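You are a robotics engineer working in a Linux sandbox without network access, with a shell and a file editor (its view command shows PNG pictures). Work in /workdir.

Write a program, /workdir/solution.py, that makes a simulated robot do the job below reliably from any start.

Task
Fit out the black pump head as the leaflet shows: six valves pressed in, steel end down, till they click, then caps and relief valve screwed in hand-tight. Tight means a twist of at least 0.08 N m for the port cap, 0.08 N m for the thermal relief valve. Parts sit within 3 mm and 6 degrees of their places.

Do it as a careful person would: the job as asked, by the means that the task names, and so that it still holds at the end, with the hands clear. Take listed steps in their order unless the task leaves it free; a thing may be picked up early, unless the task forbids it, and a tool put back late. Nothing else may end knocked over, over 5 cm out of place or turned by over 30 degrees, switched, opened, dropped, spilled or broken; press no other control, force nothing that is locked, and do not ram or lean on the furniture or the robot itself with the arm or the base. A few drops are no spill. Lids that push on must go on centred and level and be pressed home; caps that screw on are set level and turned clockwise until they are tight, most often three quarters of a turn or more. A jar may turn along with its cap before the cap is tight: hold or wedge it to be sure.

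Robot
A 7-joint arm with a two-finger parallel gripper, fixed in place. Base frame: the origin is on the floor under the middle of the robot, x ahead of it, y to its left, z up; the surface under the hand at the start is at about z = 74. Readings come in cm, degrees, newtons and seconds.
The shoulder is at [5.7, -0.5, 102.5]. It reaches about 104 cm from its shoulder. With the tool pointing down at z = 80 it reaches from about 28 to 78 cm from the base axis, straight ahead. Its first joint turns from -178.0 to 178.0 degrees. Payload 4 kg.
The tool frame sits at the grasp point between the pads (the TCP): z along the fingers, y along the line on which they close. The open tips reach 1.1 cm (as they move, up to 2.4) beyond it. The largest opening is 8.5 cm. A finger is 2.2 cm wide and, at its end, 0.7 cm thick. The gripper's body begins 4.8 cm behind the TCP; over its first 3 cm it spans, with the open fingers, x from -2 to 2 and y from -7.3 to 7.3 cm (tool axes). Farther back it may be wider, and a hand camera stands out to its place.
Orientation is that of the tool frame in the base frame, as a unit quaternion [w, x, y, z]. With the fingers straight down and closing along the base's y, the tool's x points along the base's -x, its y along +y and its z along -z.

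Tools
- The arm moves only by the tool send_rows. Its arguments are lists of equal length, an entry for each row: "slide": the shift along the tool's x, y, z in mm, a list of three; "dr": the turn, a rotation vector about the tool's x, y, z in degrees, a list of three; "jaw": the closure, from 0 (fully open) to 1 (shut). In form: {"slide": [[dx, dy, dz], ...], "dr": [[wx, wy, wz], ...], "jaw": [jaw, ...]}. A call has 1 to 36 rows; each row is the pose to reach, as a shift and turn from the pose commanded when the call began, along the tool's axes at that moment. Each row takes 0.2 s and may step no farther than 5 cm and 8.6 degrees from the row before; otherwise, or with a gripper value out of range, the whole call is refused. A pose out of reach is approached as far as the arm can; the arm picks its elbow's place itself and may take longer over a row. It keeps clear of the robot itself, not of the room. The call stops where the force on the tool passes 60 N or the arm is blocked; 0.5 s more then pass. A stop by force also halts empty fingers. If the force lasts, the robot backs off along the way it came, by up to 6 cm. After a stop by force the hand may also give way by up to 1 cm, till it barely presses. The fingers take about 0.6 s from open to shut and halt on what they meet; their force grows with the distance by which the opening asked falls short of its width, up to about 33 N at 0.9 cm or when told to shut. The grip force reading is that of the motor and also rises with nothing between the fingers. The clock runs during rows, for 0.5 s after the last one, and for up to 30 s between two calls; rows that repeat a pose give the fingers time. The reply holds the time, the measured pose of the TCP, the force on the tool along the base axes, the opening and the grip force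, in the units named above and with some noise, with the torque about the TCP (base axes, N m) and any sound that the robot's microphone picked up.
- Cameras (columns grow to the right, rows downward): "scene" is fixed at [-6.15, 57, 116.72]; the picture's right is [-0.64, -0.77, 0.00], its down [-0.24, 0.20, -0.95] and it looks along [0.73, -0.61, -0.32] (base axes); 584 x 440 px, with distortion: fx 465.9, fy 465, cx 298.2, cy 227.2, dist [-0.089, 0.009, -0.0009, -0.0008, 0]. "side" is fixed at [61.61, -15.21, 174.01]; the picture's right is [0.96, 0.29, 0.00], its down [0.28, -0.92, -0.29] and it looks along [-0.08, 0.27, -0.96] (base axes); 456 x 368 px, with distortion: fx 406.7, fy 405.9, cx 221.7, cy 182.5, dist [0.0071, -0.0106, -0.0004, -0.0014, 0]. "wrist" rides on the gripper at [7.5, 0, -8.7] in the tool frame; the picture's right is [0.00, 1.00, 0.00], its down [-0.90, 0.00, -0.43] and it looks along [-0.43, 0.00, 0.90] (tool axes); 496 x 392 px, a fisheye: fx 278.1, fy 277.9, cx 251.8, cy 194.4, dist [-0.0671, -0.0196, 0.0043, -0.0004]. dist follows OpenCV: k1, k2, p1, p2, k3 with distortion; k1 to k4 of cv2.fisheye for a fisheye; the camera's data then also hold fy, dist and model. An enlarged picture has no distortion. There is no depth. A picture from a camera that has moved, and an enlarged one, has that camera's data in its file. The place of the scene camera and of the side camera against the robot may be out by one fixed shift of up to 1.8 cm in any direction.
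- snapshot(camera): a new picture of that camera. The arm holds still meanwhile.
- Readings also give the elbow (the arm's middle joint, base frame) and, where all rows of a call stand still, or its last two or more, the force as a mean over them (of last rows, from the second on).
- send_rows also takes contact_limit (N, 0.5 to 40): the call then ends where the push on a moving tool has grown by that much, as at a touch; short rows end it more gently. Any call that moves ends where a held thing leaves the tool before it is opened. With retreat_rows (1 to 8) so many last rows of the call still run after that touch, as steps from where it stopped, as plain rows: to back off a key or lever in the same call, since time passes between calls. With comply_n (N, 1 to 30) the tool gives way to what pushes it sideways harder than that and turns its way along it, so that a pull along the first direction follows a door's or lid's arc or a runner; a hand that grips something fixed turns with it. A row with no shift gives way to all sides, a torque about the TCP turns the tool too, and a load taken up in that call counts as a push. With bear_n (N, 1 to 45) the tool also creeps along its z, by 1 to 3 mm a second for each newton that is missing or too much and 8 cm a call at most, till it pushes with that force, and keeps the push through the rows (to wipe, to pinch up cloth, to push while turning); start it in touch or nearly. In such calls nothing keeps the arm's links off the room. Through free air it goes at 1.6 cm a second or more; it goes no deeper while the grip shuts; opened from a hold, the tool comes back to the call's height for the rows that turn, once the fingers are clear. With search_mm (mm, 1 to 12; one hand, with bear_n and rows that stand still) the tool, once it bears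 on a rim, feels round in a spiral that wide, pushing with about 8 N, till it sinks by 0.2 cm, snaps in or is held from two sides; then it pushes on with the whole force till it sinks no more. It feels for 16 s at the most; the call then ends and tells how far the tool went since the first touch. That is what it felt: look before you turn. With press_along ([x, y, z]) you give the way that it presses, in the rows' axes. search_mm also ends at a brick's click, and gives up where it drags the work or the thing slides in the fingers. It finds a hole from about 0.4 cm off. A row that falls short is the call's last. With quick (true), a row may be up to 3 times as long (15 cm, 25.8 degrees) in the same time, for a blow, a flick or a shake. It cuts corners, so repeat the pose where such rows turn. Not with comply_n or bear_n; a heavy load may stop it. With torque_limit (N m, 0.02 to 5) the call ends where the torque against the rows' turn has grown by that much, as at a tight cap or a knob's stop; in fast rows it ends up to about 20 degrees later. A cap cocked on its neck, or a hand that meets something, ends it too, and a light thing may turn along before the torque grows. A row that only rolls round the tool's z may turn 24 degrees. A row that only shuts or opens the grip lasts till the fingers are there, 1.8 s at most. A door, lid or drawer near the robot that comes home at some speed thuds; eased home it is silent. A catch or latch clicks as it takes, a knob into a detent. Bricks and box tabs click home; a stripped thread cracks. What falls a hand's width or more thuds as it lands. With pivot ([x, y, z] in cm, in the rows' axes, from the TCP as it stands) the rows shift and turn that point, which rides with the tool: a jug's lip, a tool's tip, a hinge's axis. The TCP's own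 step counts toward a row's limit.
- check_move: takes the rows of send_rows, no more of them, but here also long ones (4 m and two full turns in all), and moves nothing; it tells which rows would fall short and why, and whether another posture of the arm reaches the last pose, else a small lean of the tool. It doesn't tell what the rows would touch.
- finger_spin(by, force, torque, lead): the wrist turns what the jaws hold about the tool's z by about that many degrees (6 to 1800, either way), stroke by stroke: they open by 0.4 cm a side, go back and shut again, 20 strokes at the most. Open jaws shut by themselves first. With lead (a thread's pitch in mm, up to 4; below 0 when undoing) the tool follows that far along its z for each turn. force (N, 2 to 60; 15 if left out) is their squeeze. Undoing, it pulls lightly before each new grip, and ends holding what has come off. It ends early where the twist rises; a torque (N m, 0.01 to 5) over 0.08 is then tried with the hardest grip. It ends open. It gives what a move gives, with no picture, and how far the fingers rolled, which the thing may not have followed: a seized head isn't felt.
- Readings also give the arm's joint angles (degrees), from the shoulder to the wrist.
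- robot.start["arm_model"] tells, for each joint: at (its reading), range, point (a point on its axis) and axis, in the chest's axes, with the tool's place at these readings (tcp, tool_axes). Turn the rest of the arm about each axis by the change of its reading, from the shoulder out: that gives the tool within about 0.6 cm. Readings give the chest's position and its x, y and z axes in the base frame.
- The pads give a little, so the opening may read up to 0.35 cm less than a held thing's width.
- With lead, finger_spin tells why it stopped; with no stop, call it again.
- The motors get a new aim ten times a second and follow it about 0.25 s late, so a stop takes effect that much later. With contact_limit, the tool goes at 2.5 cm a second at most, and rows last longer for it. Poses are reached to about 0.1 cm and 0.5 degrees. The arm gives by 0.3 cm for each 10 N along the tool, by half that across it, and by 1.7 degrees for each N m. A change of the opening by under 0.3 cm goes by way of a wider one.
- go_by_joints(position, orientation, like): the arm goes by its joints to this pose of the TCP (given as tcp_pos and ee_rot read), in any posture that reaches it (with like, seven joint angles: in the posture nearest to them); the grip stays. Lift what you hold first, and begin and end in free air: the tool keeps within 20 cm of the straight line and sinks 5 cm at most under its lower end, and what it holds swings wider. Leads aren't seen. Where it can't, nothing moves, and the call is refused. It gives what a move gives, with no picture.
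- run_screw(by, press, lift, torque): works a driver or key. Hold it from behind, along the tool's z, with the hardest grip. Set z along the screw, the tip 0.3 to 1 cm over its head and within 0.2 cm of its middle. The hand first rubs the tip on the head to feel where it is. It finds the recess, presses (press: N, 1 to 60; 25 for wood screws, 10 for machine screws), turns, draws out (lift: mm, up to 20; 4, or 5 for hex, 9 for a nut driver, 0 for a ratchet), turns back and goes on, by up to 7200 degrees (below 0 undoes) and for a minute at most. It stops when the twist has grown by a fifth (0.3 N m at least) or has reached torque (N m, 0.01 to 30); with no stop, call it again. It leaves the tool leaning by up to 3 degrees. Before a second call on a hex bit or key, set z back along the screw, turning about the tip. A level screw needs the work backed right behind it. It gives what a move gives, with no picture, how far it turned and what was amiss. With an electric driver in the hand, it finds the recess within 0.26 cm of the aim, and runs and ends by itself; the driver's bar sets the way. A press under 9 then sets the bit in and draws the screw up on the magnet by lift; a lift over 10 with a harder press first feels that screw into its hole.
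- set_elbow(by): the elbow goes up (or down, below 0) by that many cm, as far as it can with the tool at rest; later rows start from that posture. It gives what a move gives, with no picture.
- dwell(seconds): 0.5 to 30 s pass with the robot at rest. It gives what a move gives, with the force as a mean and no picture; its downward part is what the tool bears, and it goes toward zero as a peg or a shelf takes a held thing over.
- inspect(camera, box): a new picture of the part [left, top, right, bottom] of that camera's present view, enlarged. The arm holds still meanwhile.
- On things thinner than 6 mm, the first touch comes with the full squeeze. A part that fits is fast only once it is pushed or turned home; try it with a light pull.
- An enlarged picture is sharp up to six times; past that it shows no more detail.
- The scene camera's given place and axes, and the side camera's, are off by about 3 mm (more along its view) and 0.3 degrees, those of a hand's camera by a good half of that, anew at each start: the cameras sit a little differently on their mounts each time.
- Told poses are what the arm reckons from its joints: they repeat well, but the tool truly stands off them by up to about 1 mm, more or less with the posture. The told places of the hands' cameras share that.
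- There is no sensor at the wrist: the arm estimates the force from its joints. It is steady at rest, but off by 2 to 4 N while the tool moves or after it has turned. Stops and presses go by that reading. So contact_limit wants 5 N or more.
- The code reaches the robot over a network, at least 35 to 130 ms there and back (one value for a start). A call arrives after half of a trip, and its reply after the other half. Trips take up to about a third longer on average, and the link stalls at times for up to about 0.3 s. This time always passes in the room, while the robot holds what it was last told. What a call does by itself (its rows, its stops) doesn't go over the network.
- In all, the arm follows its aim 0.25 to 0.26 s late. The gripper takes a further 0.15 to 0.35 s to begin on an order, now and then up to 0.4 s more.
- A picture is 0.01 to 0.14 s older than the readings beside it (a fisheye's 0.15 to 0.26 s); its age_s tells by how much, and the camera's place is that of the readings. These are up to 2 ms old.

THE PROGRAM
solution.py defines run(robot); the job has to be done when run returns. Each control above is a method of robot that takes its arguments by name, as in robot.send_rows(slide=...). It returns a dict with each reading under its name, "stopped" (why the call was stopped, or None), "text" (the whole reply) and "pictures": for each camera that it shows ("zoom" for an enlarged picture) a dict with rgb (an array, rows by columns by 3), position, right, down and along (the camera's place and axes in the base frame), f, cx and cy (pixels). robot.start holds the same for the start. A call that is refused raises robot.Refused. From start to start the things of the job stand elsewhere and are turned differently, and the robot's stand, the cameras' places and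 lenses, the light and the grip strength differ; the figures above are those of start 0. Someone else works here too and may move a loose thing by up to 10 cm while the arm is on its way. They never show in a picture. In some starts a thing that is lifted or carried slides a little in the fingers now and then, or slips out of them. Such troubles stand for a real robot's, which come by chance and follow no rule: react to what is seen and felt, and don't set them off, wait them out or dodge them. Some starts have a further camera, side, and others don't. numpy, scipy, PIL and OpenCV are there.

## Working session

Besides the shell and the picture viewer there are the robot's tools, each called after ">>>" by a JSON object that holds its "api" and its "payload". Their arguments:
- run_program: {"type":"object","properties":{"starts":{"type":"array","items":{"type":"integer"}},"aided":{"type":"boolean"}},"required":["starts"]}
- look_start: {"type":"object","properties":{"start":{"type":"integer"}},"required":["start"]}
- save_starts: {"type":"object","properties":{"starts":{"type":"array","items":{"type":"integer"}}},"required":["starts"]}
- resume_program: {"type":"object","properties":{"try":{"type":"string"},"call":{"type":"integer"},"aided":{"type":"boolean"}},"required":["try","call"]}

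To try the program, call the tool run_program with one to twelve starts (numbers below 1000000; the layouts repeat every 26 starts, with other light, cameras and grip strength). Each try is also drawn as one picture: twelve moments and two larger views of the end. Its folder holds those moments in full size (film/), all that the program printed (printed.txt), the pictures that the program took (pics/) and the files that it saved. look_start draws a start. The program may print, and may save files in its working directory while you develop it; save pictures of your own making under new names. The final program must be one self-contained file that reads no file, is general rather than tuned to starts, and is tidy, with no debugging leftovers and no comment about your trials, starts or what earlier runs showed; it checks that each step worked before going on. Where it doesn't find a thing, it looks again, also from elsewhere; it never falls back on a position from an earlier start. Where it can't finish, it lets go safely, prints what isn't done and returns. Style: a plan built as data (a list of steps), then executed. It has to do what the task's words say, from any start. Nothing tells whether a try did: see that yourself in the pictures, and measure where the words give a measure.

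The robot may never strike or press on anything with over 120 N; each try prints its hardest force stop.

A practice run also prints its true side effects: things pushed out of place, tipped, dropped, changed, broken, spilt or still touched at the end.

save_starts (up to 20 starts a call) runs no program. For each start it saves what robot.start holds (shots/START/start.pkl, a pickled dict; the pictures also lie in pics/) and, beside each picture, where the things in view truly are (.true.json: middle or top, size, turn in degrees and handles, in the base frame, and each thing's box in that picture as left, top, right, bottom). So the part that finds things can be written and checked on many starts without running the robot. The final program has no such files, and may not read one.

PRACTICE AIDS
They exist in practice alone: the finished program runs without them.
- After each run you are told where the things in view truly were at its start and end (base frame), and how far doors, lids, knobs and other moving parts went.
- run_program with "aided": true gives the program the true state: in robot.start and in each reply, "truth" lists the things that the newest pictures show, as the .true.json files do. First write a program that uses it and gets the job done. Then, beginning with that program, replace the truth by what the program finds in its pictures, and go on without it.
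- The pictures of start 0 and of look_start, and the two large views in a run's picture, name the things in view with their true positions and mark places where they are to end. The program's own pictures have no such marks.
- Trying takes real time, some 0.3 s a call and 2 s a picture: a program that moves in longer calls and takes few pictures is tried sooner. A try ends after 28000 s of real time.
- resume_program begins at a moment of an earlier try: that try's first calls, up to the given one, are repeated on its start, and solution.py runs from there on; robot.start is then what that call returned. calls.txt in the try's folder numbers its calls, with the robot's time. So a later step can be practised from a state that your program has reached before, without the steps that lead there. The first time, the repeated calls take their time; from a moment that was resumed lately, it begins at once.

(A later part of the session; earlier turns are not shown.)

```bash
cd /workdir && ls && cat mk.sh ed.py && wc -l src/* && cat src/a_base.py src/b_shape.py
```

```text
L.py
arm.py
base.py
blk.py
dev.py
ed.py
heads.pkl
lay.py
ld.py
mk.sh
mont.py
old
pics
plan.py
rep.py
runs
shape.py
shots
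solution.py
src
start0
t10.py
t11.py
t12.py
t13.py
t14.py
t15.py
t16.py
t8.py
t9.py
v
#!/bin/bash
# ./mk.sh        -> final file;  ./mk.sh dev [extra.py] -> with logging
cd /workdir
if [ "$1" = dev ]; then shift; cat src/[a-e]_*.py dev.py src/z_dev.py "$@" > solution.py; else cat src/[a-e]_*.py > solution.py; fi
python -c "import ast;ast.parse(open('solution.py').read())"
def sub(f, a, b):
    s=open(f).read(); assert s.count(a)==1,(f,a,s.count(a)); open(f,'w').write(s.replace(a,b))
def between(f, a, b, new):
    s=open(f).read(); i=s.index(a); j=s.index(b,i) if b else len(s); open(f,'w').write(s[:i]+new+s[j:])
A,B,C,D,E=[f'src/{n}.py' for n in ('a_base','b_shape','c_arm','d_bench','e_job')]
  212 src/a_base.py
  173 src/b_shape.py
  132 src/c_arm.py
  123 src/d_bench.py
  409 src/e_job.py
   56 src/z_dev.py
 1105 total
"""Fit out the pump head: press in six valves, then screw in six caps and the relief valve.

Lengths are in cm and angles in degrees. Everything is found with the hand's camera: the head by its
port rings, the loose parts by matching their outlines.
"""
import re
from collections import namedtuple

import cv2
import numpy as np
from scipy.fft import irfft2, next_fast_len, rfft2
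from scipy.ndimage import distance_transform_edt, gaussian_filter1d, map_coordinates, maximum_filter
from scipy.optimize import least_squares, minimize
from scipy.spatial.transform import Rotation

Step = namedtuple('Step', 'kind port fastening')
PLAN = ([Step('valve', port, 'press') for port in range(6)]
        + [Step('cap', port, 'screw') for port in range(6)]
        + [Step('relief', 6, 'screw')])

# depth: how far the fingers reach down a standing part; station: height of the grip on a fallen one;
# sink: its foot under the rim once set in; stand: its top over the rim once home.
Kind = namedtuple('Kind', 'name depth station opening sink stand')
KINDS = {'valve': Kind('valve', 1.15, 1.6, 2.8, 1.4, 0.9),
         'cap': Kind('port cap', 1.1, 1.6, 3.8, 0.4, 1.35),
         'relief': Kind('thermal relief valve', 2.0, 3.5, 2.8, 0.45, 3.38)}
TIGHT, TIGHT_ENOUGH = 0.2, 0.11  # N m: the twist asked for, and the least accepted if the fingers slip first

# The pump head in its own frame: ports, rings round them, and blocks as (middle, half size, top).
PORTS = np.array([[-4.6, 2.5], [0, 2.5], [4.6, 2.5], [-4.6, -2.5], [0, -2.5], [4.6, -2.5], [0, 6.7]])
RING_OUTER = np.array([1.731] * 6 + [1.265])
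RING_INNER = np.array([1.385] * 6 + [0.805])
RIM = 5.8
BLOCKS = (((0, 0), (6.9, 4.8), RIM), ((0, 6.0), (1.7, 2.4), RIM), ((0, 0), (9.2, 1.5), 3.8),
          ((0, 0), (6.0, 5.4), 2.6), ((0, 1.7), (8.8, 7.3), 1.0))

BENCH_GUESS = 74.0
TIP = 2.35  # from the TCP to the tips of nearly shut fingers
WRIST = 33.3  # from the tips back to the wrist
ARM_SPAN = 71.3  # from the shoulder to the wrist
UP = np.array([0.0, 0.0, 1.0])


# ---------------------------------------------------------------- geometry

def turn(axis, degrees):
    return Rotation.from_rotvec(np.radians(degrees) * np.asarray(axis, float)).as_matrix()


def heading(degrees):
    a = np.radians(degrees)
    return np.stack([np.cos(a), np.sin(a)], -1)


def azimuth(v):
    return np.degrees(np.arctan2(v[1], v[0]))


def wrap(degrees, period=360.0):
    return (degrees + period / 2) % period - period / 2


def unit(v):
    return v / np.maximum(np.linalg.norm(v, axis=-1, keepdims=True), 1e-9)


def apart(a, b):
    """Level distance."""
    return np.linalg.norm(a[..., :2] - b[..., :2], axis=-1)


def at_height(xy, z):
    xy = np.asarray(xy, float)[..., :2]
    return np.concatenate([xy, np.full(xy.shape[:-1] + (1,), float(z))], -1)


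def grid(centre, half, step):
    u = np.arange(-round(half / step), round(half / step) + 1) * step
    return np.stack(np.meshgrid(centre[0] + u, centre[1] + u), -1)


def hand_down(yaw, lean=0.0, roll=0.0):
    """Fingers down, the camera toward `yaw`, the tips leaning that way by `lean`."""
    return Rotation.from_euler('ZYX', [yaw, -lean, roll + 180], degrees=True).as_matrix()


def hand_outline(width):
    """Points on the outside of the hand and wrist, from the fingertips along the tool's axes."""
    h = width / 2
    rows = [(1.1, h, 0), (1.1, h + 0.7, 0), (0.7, h + 1.35, 0.5), (1.1, h + 0.7, 1.9), (0.7, h + 1.4, 2.3),
            (1.4, h + 1.9, 3.7), (1.4, h + 3.3, 4.2), (1.6, h + 4.0, 6.3), (2.0, 7.0, 9.3), (2.0, 2.0, 7.1)]
    points = [(i * x, j * y, -back) for x, y, back in rows for i in (-1, -0.5, 0, 0.5, 1) for j in (-1, 1)]
    points += [(x, y, -back) for y in (-1.7, 0, 1.7)
               for x, back in ((-5.4, 9.8), (-3.7, 11.8), (6.5, 11.7), (9.0, 10.6), (9.8, 12.8), (7.7, 15.8))]
    points += [(*4.7 * heading(a), -back) for a in range(0, 360, 45) for back in range(14, 36, 3)]
    return np.array(points)


def block_gap(sideways, above):
    """Distance to an upright block, from the distances to its side and its top."""
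    return np.where((sideways > 0) & (above > 0), np.hypot(sideways, above), np.maximum(sideways, above))


# ---------------------------------------------------------------- pictures

class View:
    """A picture with its camera, which sits off its told place by `mount`."""

    def __init__(self, picture, mount=np.zeros(6)):
        self.picture = picture
        self.rgb = picture['rgb']
        told = np.array([picture['right'], picture['down'], picture['along']], float).T
        self.axes = told @ Rotation.from_rotvec(mount[3:]).as_matrix()
        self.eye = np.asarray(picture['position'], float) + told @ mount[:3]

    def project(self, points):
        p = self.picture
        c = (np.asarray(points, float) - self.eye) @ self.axes
        if p.get('model') == 'fisheye':
            r = np.hypot(c[..., 0], c[..., 1]) + 1e-9
            t = np.minimum(np.arctan2(r, c[..., 2]), 1.45)
            scale = t * np.polyval([*p['dist'][::-1], 1.0], t * t) / r
        else:
            scale = 1 / np.maximum(c[..., 2], 1e-3)
        return np.stack([p['cx'] + p['f'] * c[..., 0] * scale,
                         p['cy'] + p.get('fy', p['f']) * c[..., 1] * scale], -1)

    def on_plane(self, pixels, z):
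        """Where pixels of an enlarged picture lie at height z."""
        p = self.picture
        rays = at_height((pixels - [p['cx'], p['cy']]) / p['f'], 1) @ self.axes.T
        return (self.eye + rays * ((z - self.eye[2]) / rays[..., 2:]))[..., :2]

    def sample(self, points):
        """The colours at a two-dimensional array of points."""
        return cv2.remap(self.rgb.astype(np.float32), self.project(points).astype(np.float32), None,
                         cv2.INTER_LINEAR, borderMode=cv2.BORDER_REPLICATE)

    def sees(self, points, margin=2):
        pixels = self.project(points)
        inside = (pixels > margin) & (pixels < np.array(self.rgb.shape[1::-1]) - 1 - margin)
        return inside.all(-1) & (unit(points - self.eye) @ self.axes[:, 2] > 0.5)


# ---------------------------------------------------------------- finding the head

def port_places(head):
    return head[:2] + PORTS @ turn(UP, head[2])[:2, :2].T


def head_pattern(yaw, step):
    """Weights for bright rings on a black body, and for that body alone."""
    d = np.linalg.norm(grid((0, 0), 8.6, step)[..., None, :] - port_places(np.array([0, 0, yaw])), axis=-1)
    ring = ((d > RING_INNER) & (d < RING_OUTER)).any(-1)
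    gap = (d - RING_OUTER).min(-1)
    body = (gap > 0.1) & (gap < 0.42)
    return (ring / ring.sum() - body / body.sum()).astype(np.float32), (body / body.sum()).astype(np.float32)


def spot_head(view, centre, half, heights, yaws, step):
    """The best match of the seven port rings: (score, [x, y, yaw], rim height)."""
    xy = grid(centre, half, step)
    patterns = [head_pattern(yaw, step) for yaw in yaws]
    best = (-1.0, None, None)
    for z in heights:
        points = at_height(xy, z)
        seen = view.sees(points)
        light = np.log(view.sample(points).max(-1) + 12)
        typical = np.percentile(light[seen], 75)
        light[~seen] = typical
        ridge = cv2.morphologyEx(light, cv2.MORPH_TOPHAT, np.ones((2 * round(0.4 / step) + 1,) * 2)).clip(0, 0.4)
        dark = np.clip(typical - light, 0, 0.7)
        for yaw, (rings, body) in zip(yaws, patterns):
            score = cv2.filter2D(ridge, -1, rings) * cv2.filter2D(dark, -1, body) / 0.28
            i = np.unravel_index(score.argmax(), score.shape)
            if score[i] > best[0]:
                best = (float(score[i]), np.array([*xy[i], yaw]), z)
    return best


def ring_edge(view, centre, z, radius):
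    """Pixels of the sharpest step from bright to dark near a level circle."""
    radii = radius + np.linspace(-0.22, 0.22, 41)
    points = at_height(centre + radii[:, None, None] * heading(np.arange(0, 360, 5)), z)
    light = np.log(view.sample(points).mean(-1) + 10)
    best = gaussian_filter1d(light, 2.3, axis=0, order=1, mode='nearest').argmin(0)
    good = (best > 0) & (best < 40) & view.sees(points[20])
    return view.project(points[best, np.arange(72)])[good]


def ring_edges(view, head, z):
    """Edge pixels of each port ring, starting from a rough pose of the head."""
    _, head, z = spot_head(view, head[:2], 12, z + np.arange(-1.2, 1.3, 0.3), head[2] + np.arange(-3, 3.1, 1.5), 0.1)
    return [ring_edge(view, centre, z, radius) for centre, radius in zip(port_places(head), RING_OUTER)]


def fit_head(views, edges, head, z):
    """The head's pose and the camera's error on its mount, with the share of edges that agree."""
    def misfit(x):
        out = []
        for view, rings in zip(views, edges):
            view = View(view.picture, x[3:])
            out += [apart(view.on_plane(pixels, z), centre) - radius
                    for pixels, centre, radius in zip(rings, port_places(x[:3]), RING_OUTER)]
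        return np.concatenate(out)

    spread = np.array([0.2, 0.2, 0.5, 0.003, 0.003, 0.003])
    x = least_squares(lambda x: np.r_[misfit(x) / 0.03, 3 * x[3:] / spread], np.r_[head, np.zeros(6)],
                      loss='soft_l1', x_scale='jac').x
    return x[:3], x[3:], np.sum(np.abs(misfit(x)) < 0.06) / (72 * len(PORTS) * len(views))


# ---------------------------------------------------------------- finding the parts

PALE, BRASS, BLACK, PLAIN = range(4)


class Shape:
    """A turned part. Each rim of its profile is (height, radius, bevel of a hexagon or 0, stuff up to the next)."""

    def __init__(self, profile, sides=48):
        z, r, bevel, stuff = np.array(profile, float).T
        self.height = z[-1]
        self.z, self.r = z - self.height / 2, r
        self.hexagon = bool(bevel.any())
        angles = np.arange(sides) * 360 / sides
        out = r[:, None] * np.where(bevel[:, None], 1 / np.cos(np.radians(wrap(angles, 60))), 1)
        self.radius = out.max()
        rims = np.dstack([out[..., None] * heading(angles), self.z[:, None] + bevel[:, None] * (out - r[:, None])])
        self.rims, self.chords = (rims + np.roll(rims, -1, 1)) / 2, np.roll(rims, -1, 1) - rims
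        rows = [(i, (k + 0.5) / n, n) for i in range(len(z) - 1)
                for n in [int(np.hypot(z[i + 1] - z[i], r[i + 1] - r[i]) / 0.15) + 1] for k in range(n)]
        self.band, share, count = (np.array(column) for column in zip(*rows))
        self.slants = (rims[self.band + 1] - rims[self.band]) / count[:, None, None]
        self.skin = rims[self.band] + self.slants * (share * count)[:, None, None]
        self.normals = np.cross(np.roll(self.skin, -1, 1) - self.skin, self.slants + np.roll(self.slants, -1, 1)) / 2
        self.stuff = stuff[self.band].astype(int)

    def visible(self, points, eye):
        toward = unit(eye - points)
        way = points[:, None] + toward[:, None] * np.geomspace(0.06, 4, 14)[:, None]
        inside = np.hypot(way[..., 0], way[..., 1]) < np.interp(way[..., 2], self.z, self.r, 0, 0) - 0.02
        return ~inside.any(1)

    def aspect(self, eye):
        """What shows from `eye`: edge points with their strokes, and skin points with their areas and stuffs."""
        facing = np.sum(self.normals * unit(eye - self.skin), -1)
        front = facing > 0
        shown = np.zeros(self.rims.shape[:2], bool)
        for side in (0, 1):
            np.logical_or.at(shown, self.band + side, front)
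        limb = front != np.roll(front, 1, 1)
        points, strokes = np.r_[self.rims[shown], self.skin[limb]], np.r_[self.chords[shown], self.slants[limb]]
        keep = self.visible(points, eye)
        front[:, 1::2] = False
        front[front] = self.visible(self.skin[front], eye)
        return points[keep], strokes[keep], self.skin[front], facing[front], self.stuff[np.nonzero(front)[0]]


SHAPES = {
    'valve': Shape([(0, 0.49, 0, PALE), (0, 0.88, 0, PLAIN), (0.06, 0.95, 0, PLAIN), (0.55, 0.95, 0, PLAIN),
                    (0.6, 0.84, 0, PALE), (0.85, 0.84, 0, PLAIN), (2.02, 0.84, 0, PALE), (2.24, 0.84, 0, PALE),
                    (2.4, 0.7, 0, PALE), (2.4, 0.19, 0, PALE)]),
    'cap': Shape([(0, 1.0, 0, BRASS), (0, 1.2, 0, BRASS), (0.12, 1.3, 0, BRASS), (0.66, 1.29, 0, BLACK),
                  (0.85, 1.29, 0, BRASS), (0.85, 1.52, 0, BRASS), (0.97, 1.52, 0, BRASS), (0.97, 1.35, 0.53, BRASS),
                  (2.2, 1.35, -0.53, BRASS), (2.2, 0.645, 0, BRASS)]),
    'relief': Shape([(0, 0.01, 0, BRASS), (0, 0.7, 0, BRASS), (0.11, 0.8, 0, BRASS), (0.92, 0.8, 0, BRASS),
                     (0.92, 1.1, 0.53, BRASS), (1.73, 1.1, -0.53, BRASS), (1.73, 0.75, 0, BRASS),
                     (2.85, 0.75, 0, BLACK), (3.13, 0.85, 0, BLACK), (4.12, 0.85, 0, BLACK), (4.3, 0.66, 0, BLACK),
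                     (4.3, 0.01, 0, BLACK)]),
    # An oil seal is no part of the job, but from above it looks like a valve's steel end.
    'seal': Shape([(0, 0.55, 0, BLACK), (0, 1.2, 0, BLACK), (0.9, 1.2, 0, BLACK), (0.9, 0.88, 0, PLAIN),
                   (0.9, 0.76, 0, BLACK), (0.9, 0.55, 0, BLACK)]),
}


class Clues:
    """A picture's edges, as doubled directions, and how much each pixel looks like each stuff."""

    def __init__(self, view, wood):
        self.view = view
        smooth = cv2.GaussianBlur(view.rgb.astype(np.float32), (0, 0), 1.2)
        light = np.log(smooth + 50)
        slopes = cv2.Sobel(light, -1, 1, 0) / 8 + 1j * cv2.Sobel(light, -1, 0, 1) / 8
        slope = np.take_along_axis(slopes, np.abs(slopes).argmax(-1)[..., None], -1)[..., 0]
        size = np.abs(slope)
        ridge = cv2.Canny(*(np.int16(part * 2e4) for part in (slope.real, slope.imag)), 1, 1, L2gradient=True) > 0
        floor = 0.003 + 1.5 * np.percentile(size, 30)
        edge = ridge * np.clip(size / floor - 1, 0, 1) * (slope / (size + 1e-9)) ** 2
        self.thin = np.dstack([edge.real, edge.imag]).astype(np.float32)
        red, green, blue = np.moveaxis(np.log(smooth + 10) - wood, -1, 0)
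        black = np.clip(-2 * red - 1.4, 0, 1)
        brass = np.clip(5 * (green - blue) - 0.5, 0, 1) * (1 - black)
        pale = np.clip(10 * (green - red) - 0.4, 0, 1) * (1 - brass) * (1 - black)
        glare = view.rgb[..., 1] > 248
        self.stuffs = np.dstack([np.maximum(pale, 0.6 * glare), np.maximum(brass, 0.6 * glare), black,
                                 np.full_like(black, 0.5)]).astype(np.float32)
        self.blurred = {}

    def scale(self, point):
        return self.view.picture['f'] / ((point - self.view.eye) @ self.view.axes[:, 2])

    def edges(self, blur, point):
        """The edges widened by about `blur` cm at the distance of `point`."""
        pixels = max(1.0, round(2 * blur * self.scale(point)) / 2)
        if pixels not in self.blurred:
            wide = cv2.GaussianBlur(self.thin, (0, 0), pixels) * 2.5 * pixels
            self.blurred[pixels] = wide / np.maximum(1, np.linalg.norm(wide, axis=-1, keepdims=True) ** 0.7)
        return self.blurred[pixels]


def pick_pixels(image, pixels):
    return np.stack([map_coordinates(layer, pixels[:, ::-1].T, order=1) for layer in np.moveaxis(image, -1, 0)], -1)


def sketch(shape, centre, rot, view, clear=None):
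    """The edges and skin of a part as they should show in a view."""
    points, strokes, skin, areas, stuffs = shape.aspect((view.eye - centre) @ rot)
    if clear is not None:
        keep = clear(centre + points @ rot.T)
        points, strokes = points[keep], strokes[keep]
    pixels = view.project(centre + points @ rot.T)
    along = (view.project(centre + (points + strokes) @ rot.T) - pixels) @ [1, 1j]
    doubled = -along ** 2 / (np.abs(along) + 1e-9) / np.abs(along).sum()
    return points, pixels, np.c_[doubled.real, doubled.imag], view.project(centre + skin @ rot.T), \
        np.eye(4)[stuffs] * areas[:, None] / areas.sum()


def agreement(shape, centre, rot, clues, clear=None):
    """How well edges and colours agree with a pose, each from 0 to about 1."""
    out = []
    for clue in clues:
        _, pixels, doubled, skin, stuffs = sketch(shape, centre, rot, clue.view, clear)
        out.append([np.sum(pick_pixels(clue.edges(0.025, centre), pixels) * doubled),
                    np.sum(pick_pixels(clue.stuffs, skin) * stuffs)])
    return np.mean(out, 0)


def scan(shape, rots, places, clues, cell=0.06):
    """For each orientation, the best of `places`: a list of (score, centre, rot)."""
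    middle = places.mean(0)
    prepared = []
    for clue in clues:
        shrink = 1 / (cell * clue.scale(middle))
        layers = np.dstack([clue.edges(0.07, middle), 0.5 * clue.stuffs])
        layers = cv2.warpAffine(layers, np.diag([shrink, shrink, 1])[:2],
                                tuple(int(n * shrink) for n in layers.shape[1::-1]))
        size = [next_fast_len(n + 40, True) for n in layers.shape[:2]]
        shifts = np.round((clue.view.project(places) - clue.view.project(middle)) * shrink).astype(int)
        prepared.append((clue.view, shrink, size, rfft2(np.moveaxis(layers, -1, 0), size), shifts))
    found = []
    for rot in rots:
        total = 0
        for view, shrink, size, spectrum, shifts in prepared:
            _, pixels, doubled, skin, stuffs = sketch(shape, middle, rot, view)
            stamp = np.zeros((*size, 6), np.float32)
            for at, layers, weights in ((pixels, stamp[..., :2], doubled), (skin, stamp[..., 2:], stuffs)):
                at = np.round(at * shrink).astype(int)
                np.add.at(layers, (at[:, 1] % size[0], at[:, 0] % size[1]), weights)
            match = irfft2(np.sum(spectrum * rfft2(np.moveaxis(stamp, -1, 0)).conj(), 0), size)
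            total = total + match[shifts[:, 1] % size[0], shifts[:, 0] % size[1]]
        found.append((total.max() / len(clues), places[total.argmax()], rot))
    return sorted(found, key=lambda f: -f[0])


def polish(shape, centre, rot, clues, freedoms, clear=None, blurs=(0.07, 0.035, 0.018)):
    """Slide and turn a pose along `freedoms` (rows of shift and turn) till the edges agree best."""
    for blur in blurs:
        drawn = [(clue.view, clue.edges(blur, centre), *sketch(shape, centre, rot, clue.view, clear)[:3:2])
                 for clue in clues]

        def posed(x):
            step = blur * x @ freedoms
            return centre + step[:3], Rotation.from_rotvec(step[3:]).as_matrix() @ rot

        def misfit(x):
            c, r = posed(x)
            return 0.001 * x @ x - np.mean([np.sum(pick_pixels(edges, view.project(c + points @ r.T)) * doubled)
                                            for view, edges, points, doubled in drawn])

        centre, rot = posed(minimize(misfit, np.zeros(len(freedoms)), method='L-BFGS-B',
                                     options={'eps': 0.02, 'maxiter': 12, 'ftol': 1e-4}).x)
    return centre, rot
```

```bash
cd /workdir && cat src/c_arm.py src/d_bench.py
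```

```text
# ---------------------------------------------------------------- the arm

class Arm:
    """Moves the fingertips by poses (place, yaw, lean) and takes pictures with the hand's camera."""

    def __init__(self, robot):
        self.robot = robot
        self.mount = np.zeros(6)
        self.heard = ''
        model = robot.start['arm_model']['point']
        self.shoulder = np.array([*model[0][:2], model[1][2]]) + robot.start['chest position']
        self.note(robot.start)
        self.sync()
        self.jaw = float(np.clip(1 - self.width / 8.5, 0, 1))
        self.lens = robot.start['pictures']['wrist']
        first = View(self.lens)
        self.eye_in_hand = (first.eye - self.at) @ self.turned
        self.axes_in_hand = self.turned.T @ first.axes

    def note(self, reply):
        """Keep the readings; `at` and `turned` are measured, `tip` and `rot` commanded."""
        self.reply = reply
        self.turned = Rotation.from_quat(np.roll(reply['ee_rot'], -1)).as_matrix()
        self.at = reply['tcp_pos'] + TIP * self.turned[:, 2]
        self.width = reply['gripper_width']
        self.heard += ' '.join(line for line in reply['text'].splitlines() if line.startswith('heard'))

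    def sync(self):
        """Take the measured pose as the commanded one, its yaw unwound as the joints are."""
        self.tip, self.rot = self.at.copy(), self.turned.copy()
        q = self.reply['joint angles']
        rough = q[0] - q[2] * np.cos(np.radians(q[1])) - q[4] * np.cos(np.radians(q[1] + q[3])) + q[6]
        yaw, pitch, roll = Rotation.from_matrix(self.rot).as_euler('ZYX', degrees=True)
        self.yaw, self.lean, self.roll = rough + wrap(yaw - rough), -pitch, wrap(roll - 180)

    def bearing(self, place):
        return azimuth(place[:2] - self.shoulder[:2])

    def stretch(self, tip, yaw, lean):
        return np.linalg.norm(tip - WRIST * hand_down(yaw, lean)[:, 2] - self.shoulder)

    def least_lean(self, tip, yaw, least=0):
        """The lean that brings a place within reach."""
        return next((lean for lean in range(least, 40) if self.stretch(tip, yaw, lean) < ARM_SPAN), 40)

    def raise_elbow(self, tip):
        """Go by the joints into the elbow-up posture, with the camera facing away from the robot."""
        yaw = self.bearing(tip)
        lean = self.least_lean(tip, yaw)
        rot = hand_down(yaw, lean)
        try:
            self.note(self.robot.go_by_joints(position=(tip - TIP * rot[:, 2]).tolist(),
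                                              orientation=np.roll(Rotation.from_matrix(rot).as_quat(), 1).tolist(),
                                              like=[float(yaw), 40, 0, 70, 0, 70, 0]))
            self.sync()
        except self.robot.Refused:
            self.move(tip, yaw, lean)

    def rows(self, poses):
        rots = np.array([hand_down(*pose[3:]) for pose in poses])
        shifts = poses[:, :3] - self.tip - TIP * (rots[:, :, 2] - self.rot[:, 2])
        return dict(slide=(10 * shifts @ self.rot).tolist(), jaw=[self.jaw] * len(poses),
                    dr=Rotation.from_matrix(self.rot.T @ rots).as_rotvec(degrees=True).tolist())

    def follow(self, path, width=None, step=4.0, rest=0, **options):
        """Run through poses in straight legs; True if the last one was reached."""
        if width is not None:
            self.jaw = float(np.clip(1 - width / 8.5, 0, 1))
        poses, last = [], np.r_[self.tip, self.yaw, self.lean, self.roll]
        for pose in (np.r_[pose, 0.0] for pose in path):
            way = pose - last
            count = max(1, np.linalg.norm(way[:3]) / step, (np.hypot(*way[3:5]) + abs(way[5])) / 7.5)
            poses += list(np.linspace(last, pose, int(np.ceil(count)) + 1)[1:])
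            last = pose
        poses += [last] * rest
        for part in np.array_split(poses, -(-len(poses) // 23)):
            self.note(self.robot.send_rows(**self.rows(part), **options))
            self.tip, (self.yaw, self.lean, self.roll) = part[-1, :3], part[-1, 3:]
            self.rot = hand_down(*part[-1, 3:])
            if self.reply['stopped'] or 'out of reach' in self.reply['text']:
                self.sync()
                break
        return not self.reply['stopped'] and np.linalg.norm(self.at - last[:3]) < 0.8

    def move(self, tip=None, yaw=None, lean=None, **options):
        return self.follow([(*(self.tip if tip is None else tip), self.yaw if yaw is None else yaw,
                             self.lean if lean is None else lean)], **options)

    def travel(self, tip, yaw, lean, level, **options):
        """Go up to `level`, across, and down to a pose."""
        path = [(*self.tip[:2], level, self.yaw, self.lean)] if self.tip[2] < level - 0.3 else []
        path += [(*tip[:2], level, yaw, lean)] if tip[2] < level - 0.3 else []
        return self.follow(path + [(*tip, yaw, lean)], **options)

    def steer(self, point, goal):
        """Bring a point that rides with the hand over a goal."""
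        for _ in range(2):
            error = at_height(goal[:2] - (self.at + self.turned @ point)[:2], 0)
            if np.linalg.norm(error) < 0.08 or not self.move(self.tip + 0.7 * error):
                break

    def spin(self, way):
        """Screw what is between the fingers in (way 1) or out (-1); True if it turned tight."""
        for _ in range(2):
            self.note(self.robot.finger_spin(by=1080 * way, force=20, torque=TIGHT, lead=1.5 * way))
            why = self.reply['stopped'] or ''
            if why:
                break
        self.sync()
        self.jaw = float(np.clip(1 - self.width / 8.5, 0, 1))
        twist = re.search(r'about ([\d.]+) N m', why)
        return float(twist[1]) >= TIGHT_ENOUGH if twist else 'rose to the torque' in why

    def snapshot(self):
        return View(self.robot.snapshot(camera='wrist')['pictures']['wrist'], self.mount)

    def zoom(self, centre, half):
        """An enlarged picture of the ball of radius `half` about `centre`."""
        axes = self.turned @ self.axes_in_hand
        now = View(dict(self.lens, position=self.at + self.turned @ self.eye_in_hand,
                        right=axes[:, 0], down=axes[:, 1], along=axes[:, 2]))
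        size = np.clip(self.lens['f'] * np.arctan(half / np.linalg.norm(centre - now.eye)), 36, 190)
        middle = np.clip(now.project(centre), size, np.array(now.rgb.shape[1::-1]) - 1 - size)
        box = [int(v) for v in (*(middle - size), *(middle + size))]
        return View(self.robot.inspect(camera='wrist', box=box)['pictures']['zoom'], self.mount)

    def hides(self, points):
        """Which points the open hand covers in its camera's picture."""
        x, y, z = np.moveaxis((points - self.at) @ self.turned - self.eye_in_hand, -1, 0)
        return (z < -x) | ((z < -1.9 * x) & (np.abs(y) > -0.36 * x))


# ---------------------------------------------------------------- what is on the bench

class Thing:
    """Something loose. `kind` is None unless it is known as one of the parts."""

    def __init__(self, centre, rot=np.eye(3), kind=None):
        self.centre, self.rot, self.kind = centre, rot, kind
        self.examined = False

    def gap(self, points):
        radius, height = (SHAPES[self.kind].radius, SHAPES[self.kind].height) if self.kind else (1.4, 3.6)
        local = (points - self.centre) @ self.rot
        return block_gap(np.hypot(local[..., 0], local[..., 1]) - radius, np.abs(local[..., 2]) - height / 2)

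    def drop(self):
        """From the middle down to the lowest point."""
        return -(SHAPES[self.kind].rims @ self.rot[2]).min()


def orientations(kind, tilts, step=12):
    """A part's orientations at these tilts of its axis."""
    spins = (0,) if not SHAPES[kind].hexagon else (0, 20, 40)
    return [turn(UP, yaw) @ turn([0, 1, 0], tilt) @ turn(UP, spin) for tilt in tilts for spin in spins
            for yaw in (np.arange(0, 360, step / np.sin(np.radians(tilt))) if 0 < tilt < 180 else (0,))]


def best_match(guesses, clues, free):
    """The part that agrees best with the pictures, from guesses of (kind, centre, rot); None if none does."""
    best, found = 0.78, None
    for kind, centre, rot in guesses:
        centre, rot = polish(SHAPES[kind], centre, rot, clues, np.eye(6)[free])
        edges, colour = agreement(SHAPES[kind], centre, rot, clues)
        if edges > 0.52 and colour > 0.22 and edges + 0.5 * colour > best:
            best, found = edges + 0.5 * colour, Thing(centre, rot, kind)
    return found


class Bench:
    """The head, the loose things round it, and how far the bare top reaches."""
    CELL, HALF = 0.2, 40

    def __init__(self, head, rim):
        self.head, self.rim, self.z = head, rim, rim - RIM
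        self.ports = at_height(port_places(head), rim)
        self.things, self.fitted = [], []
        self.wood = None
        self.cells = grid(head, self.HALF, self.CELL)
        self.bare = self.head_gap(at_height(self.cells, self.z)) < 2
        self.inland = np.zeros(self.bare.shape)

    def head_gap(self, points):
        local = (points[..., :2] - self.head[:2]) @ turn(UP, self.head[2])[:2, :2]
        return np.min([block_gap((np.abs(local - middle) - half).max(-1), points[..., 2] - self.z - top)
                       for middle, half, top in BLOCKS], 0)

    def from_edge(self, points):
        """How far points lie inside the bare top."""
        cells = (points[..., 1::-1] - self.cells[0, 0, ::-1]) / self.CELL
        return map_coordinates(self.inland, np.moveaxis(cells, -1, 0), order=1, mode='nearest')

    def gap(self, points, but=None):
        """The least distance from each set of points to the head and the things."""
        gaps = [self.head_gap(points)] + [thing.gap(points) for thing in self.things + self.fitted if thing is not but]
        return np.min(gaps, (0, -1))

    def headroom(self, points):
        """The same for whatever stands beyond the bare top, taken as a steep bank."""
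        return np.min(0.6 * (points[..., 2] - self.z) + 0.8 * self.from_edge(points), -1)

    def loose(self, kind):
        return [thing for thing in self.things if thing.kind == kind]

    def lacks(self, kind):
        """Whether a part of this kind is neither fitted nor known to be at hand."""
        return sum(thing.kind == kind for thing in self.things + self.fitted) < sum(step.kind == kind for step in PLAN)

    def stands(self, part):
        return part.rot[2, 2] > 0.99 and abs(part.centre[2] - part.drop() - self.z) < 0.4

    def read(self, view, hides):
        """Add a wide picture to the map; forget what it shows to be gone, and return the new spots."""
        points = at_height(self.cells, self.z + 1.2)
        colours = cv2.GaussianBlur(view.sample(points), (0, 0), 0.6)
        seen = view.sees(points, 12) & ~hides(points)
        toward = view.eye - points
        for rise in (0, 2, 4, 6):
            seen &= self.head_gap(points + toward * rise / toward[..., 2:] - 0.25 * rise * UP) > 0.3
        if self.wood is None:
            self.wood = np.median(np.log(colours[seen & (apart(points, self.head) < 18)] + 10), 0)
        red, green, blue = np.moveaxis(np.log(colours + 10) - self.wood, -1, 0)
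        bare = seen & (np.abs(red - green) < 0.09) & (np.abs(green - blue - 0.03) < 0.15) & (red > -0.7)
        self.bare |= bare
        pieces = cv2.morphologyEx(np.uint8(self.bare), cv2.MORPH_OPEN, np.ones((7, 7)))
        top = cv2.morphologyEx(pieces, cv2.MORPH_CLOSE, np.ones((31, 31))) > 0
        self.inland = self.CELL * (distance_transform_edt(top) - distance_transform_edt(~top))

        def spread(image, cm):
            return cv2.GaussianBlur(image.astype(np.float32), (0, 0), cm / self.CELL)

        dx, dy = (cv2.Sobel(np.log(colours + 50), -1, *order) / 8 for order in ((1, 0), (0, 1)))
        weight = seen / (np.sum(dx * dx + dy * dy, -1) + 0.06 ** 2)
        xx, yy, xy = (spread(weight * product.sum(-1), 0.55) for product in (dx * dx, dy * dy, dx * dy))
        busy = (xx + yy) / 2 - 1.25 * np.hypot((xx - yy) / 2, xy)
        clear = (spread(seen, 0.7) > 0.8) & (apart(points, view.eye) < 0.75 * toward[..., 2])
        peaks = (busy == maximum_filter(busy, 15)) & (busy > 0.15) & clear & (spread(bare, 2.5) > 0.35 * spread(seen, 2.5))
        for thing in list(self.things):
            near = apart(points, thing.centre) < 1.2
            if near.any() and clear[near].all() and busy[near].max() < 0.1:
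                self.things.remove(thing)
        return [spot for spot in points[peaks] if all(apart(spot, thing.centre) > 2 for thing in self.things)]

    def recognise(self, clues, spot, kinds, reach=1.4, fallen=False):
        """The part near a spot of the bench, standing or (if `fallen`) resting in any way."""
        guesses = []
        for kind in kinds:
            for tilt in (0, 93, 180) if fallen else (0, 180):
                rots = orientations(kind, [tilt])
                height = min(Thing(spot, rot, kind).drop() for rot in rots)
                places = at_height(grid(spot, reach, 0.06), self.z + height).reshape(-1, 3)
                guesses += [(kind, *found[1:]) for found in scan(SHAPES[kind], rots, places, clues)[:1 + 2 * (tilt == 93)]]
        return best_match(guesses, clues, list(range(6)) if fallen else [0, 1, 5])
```

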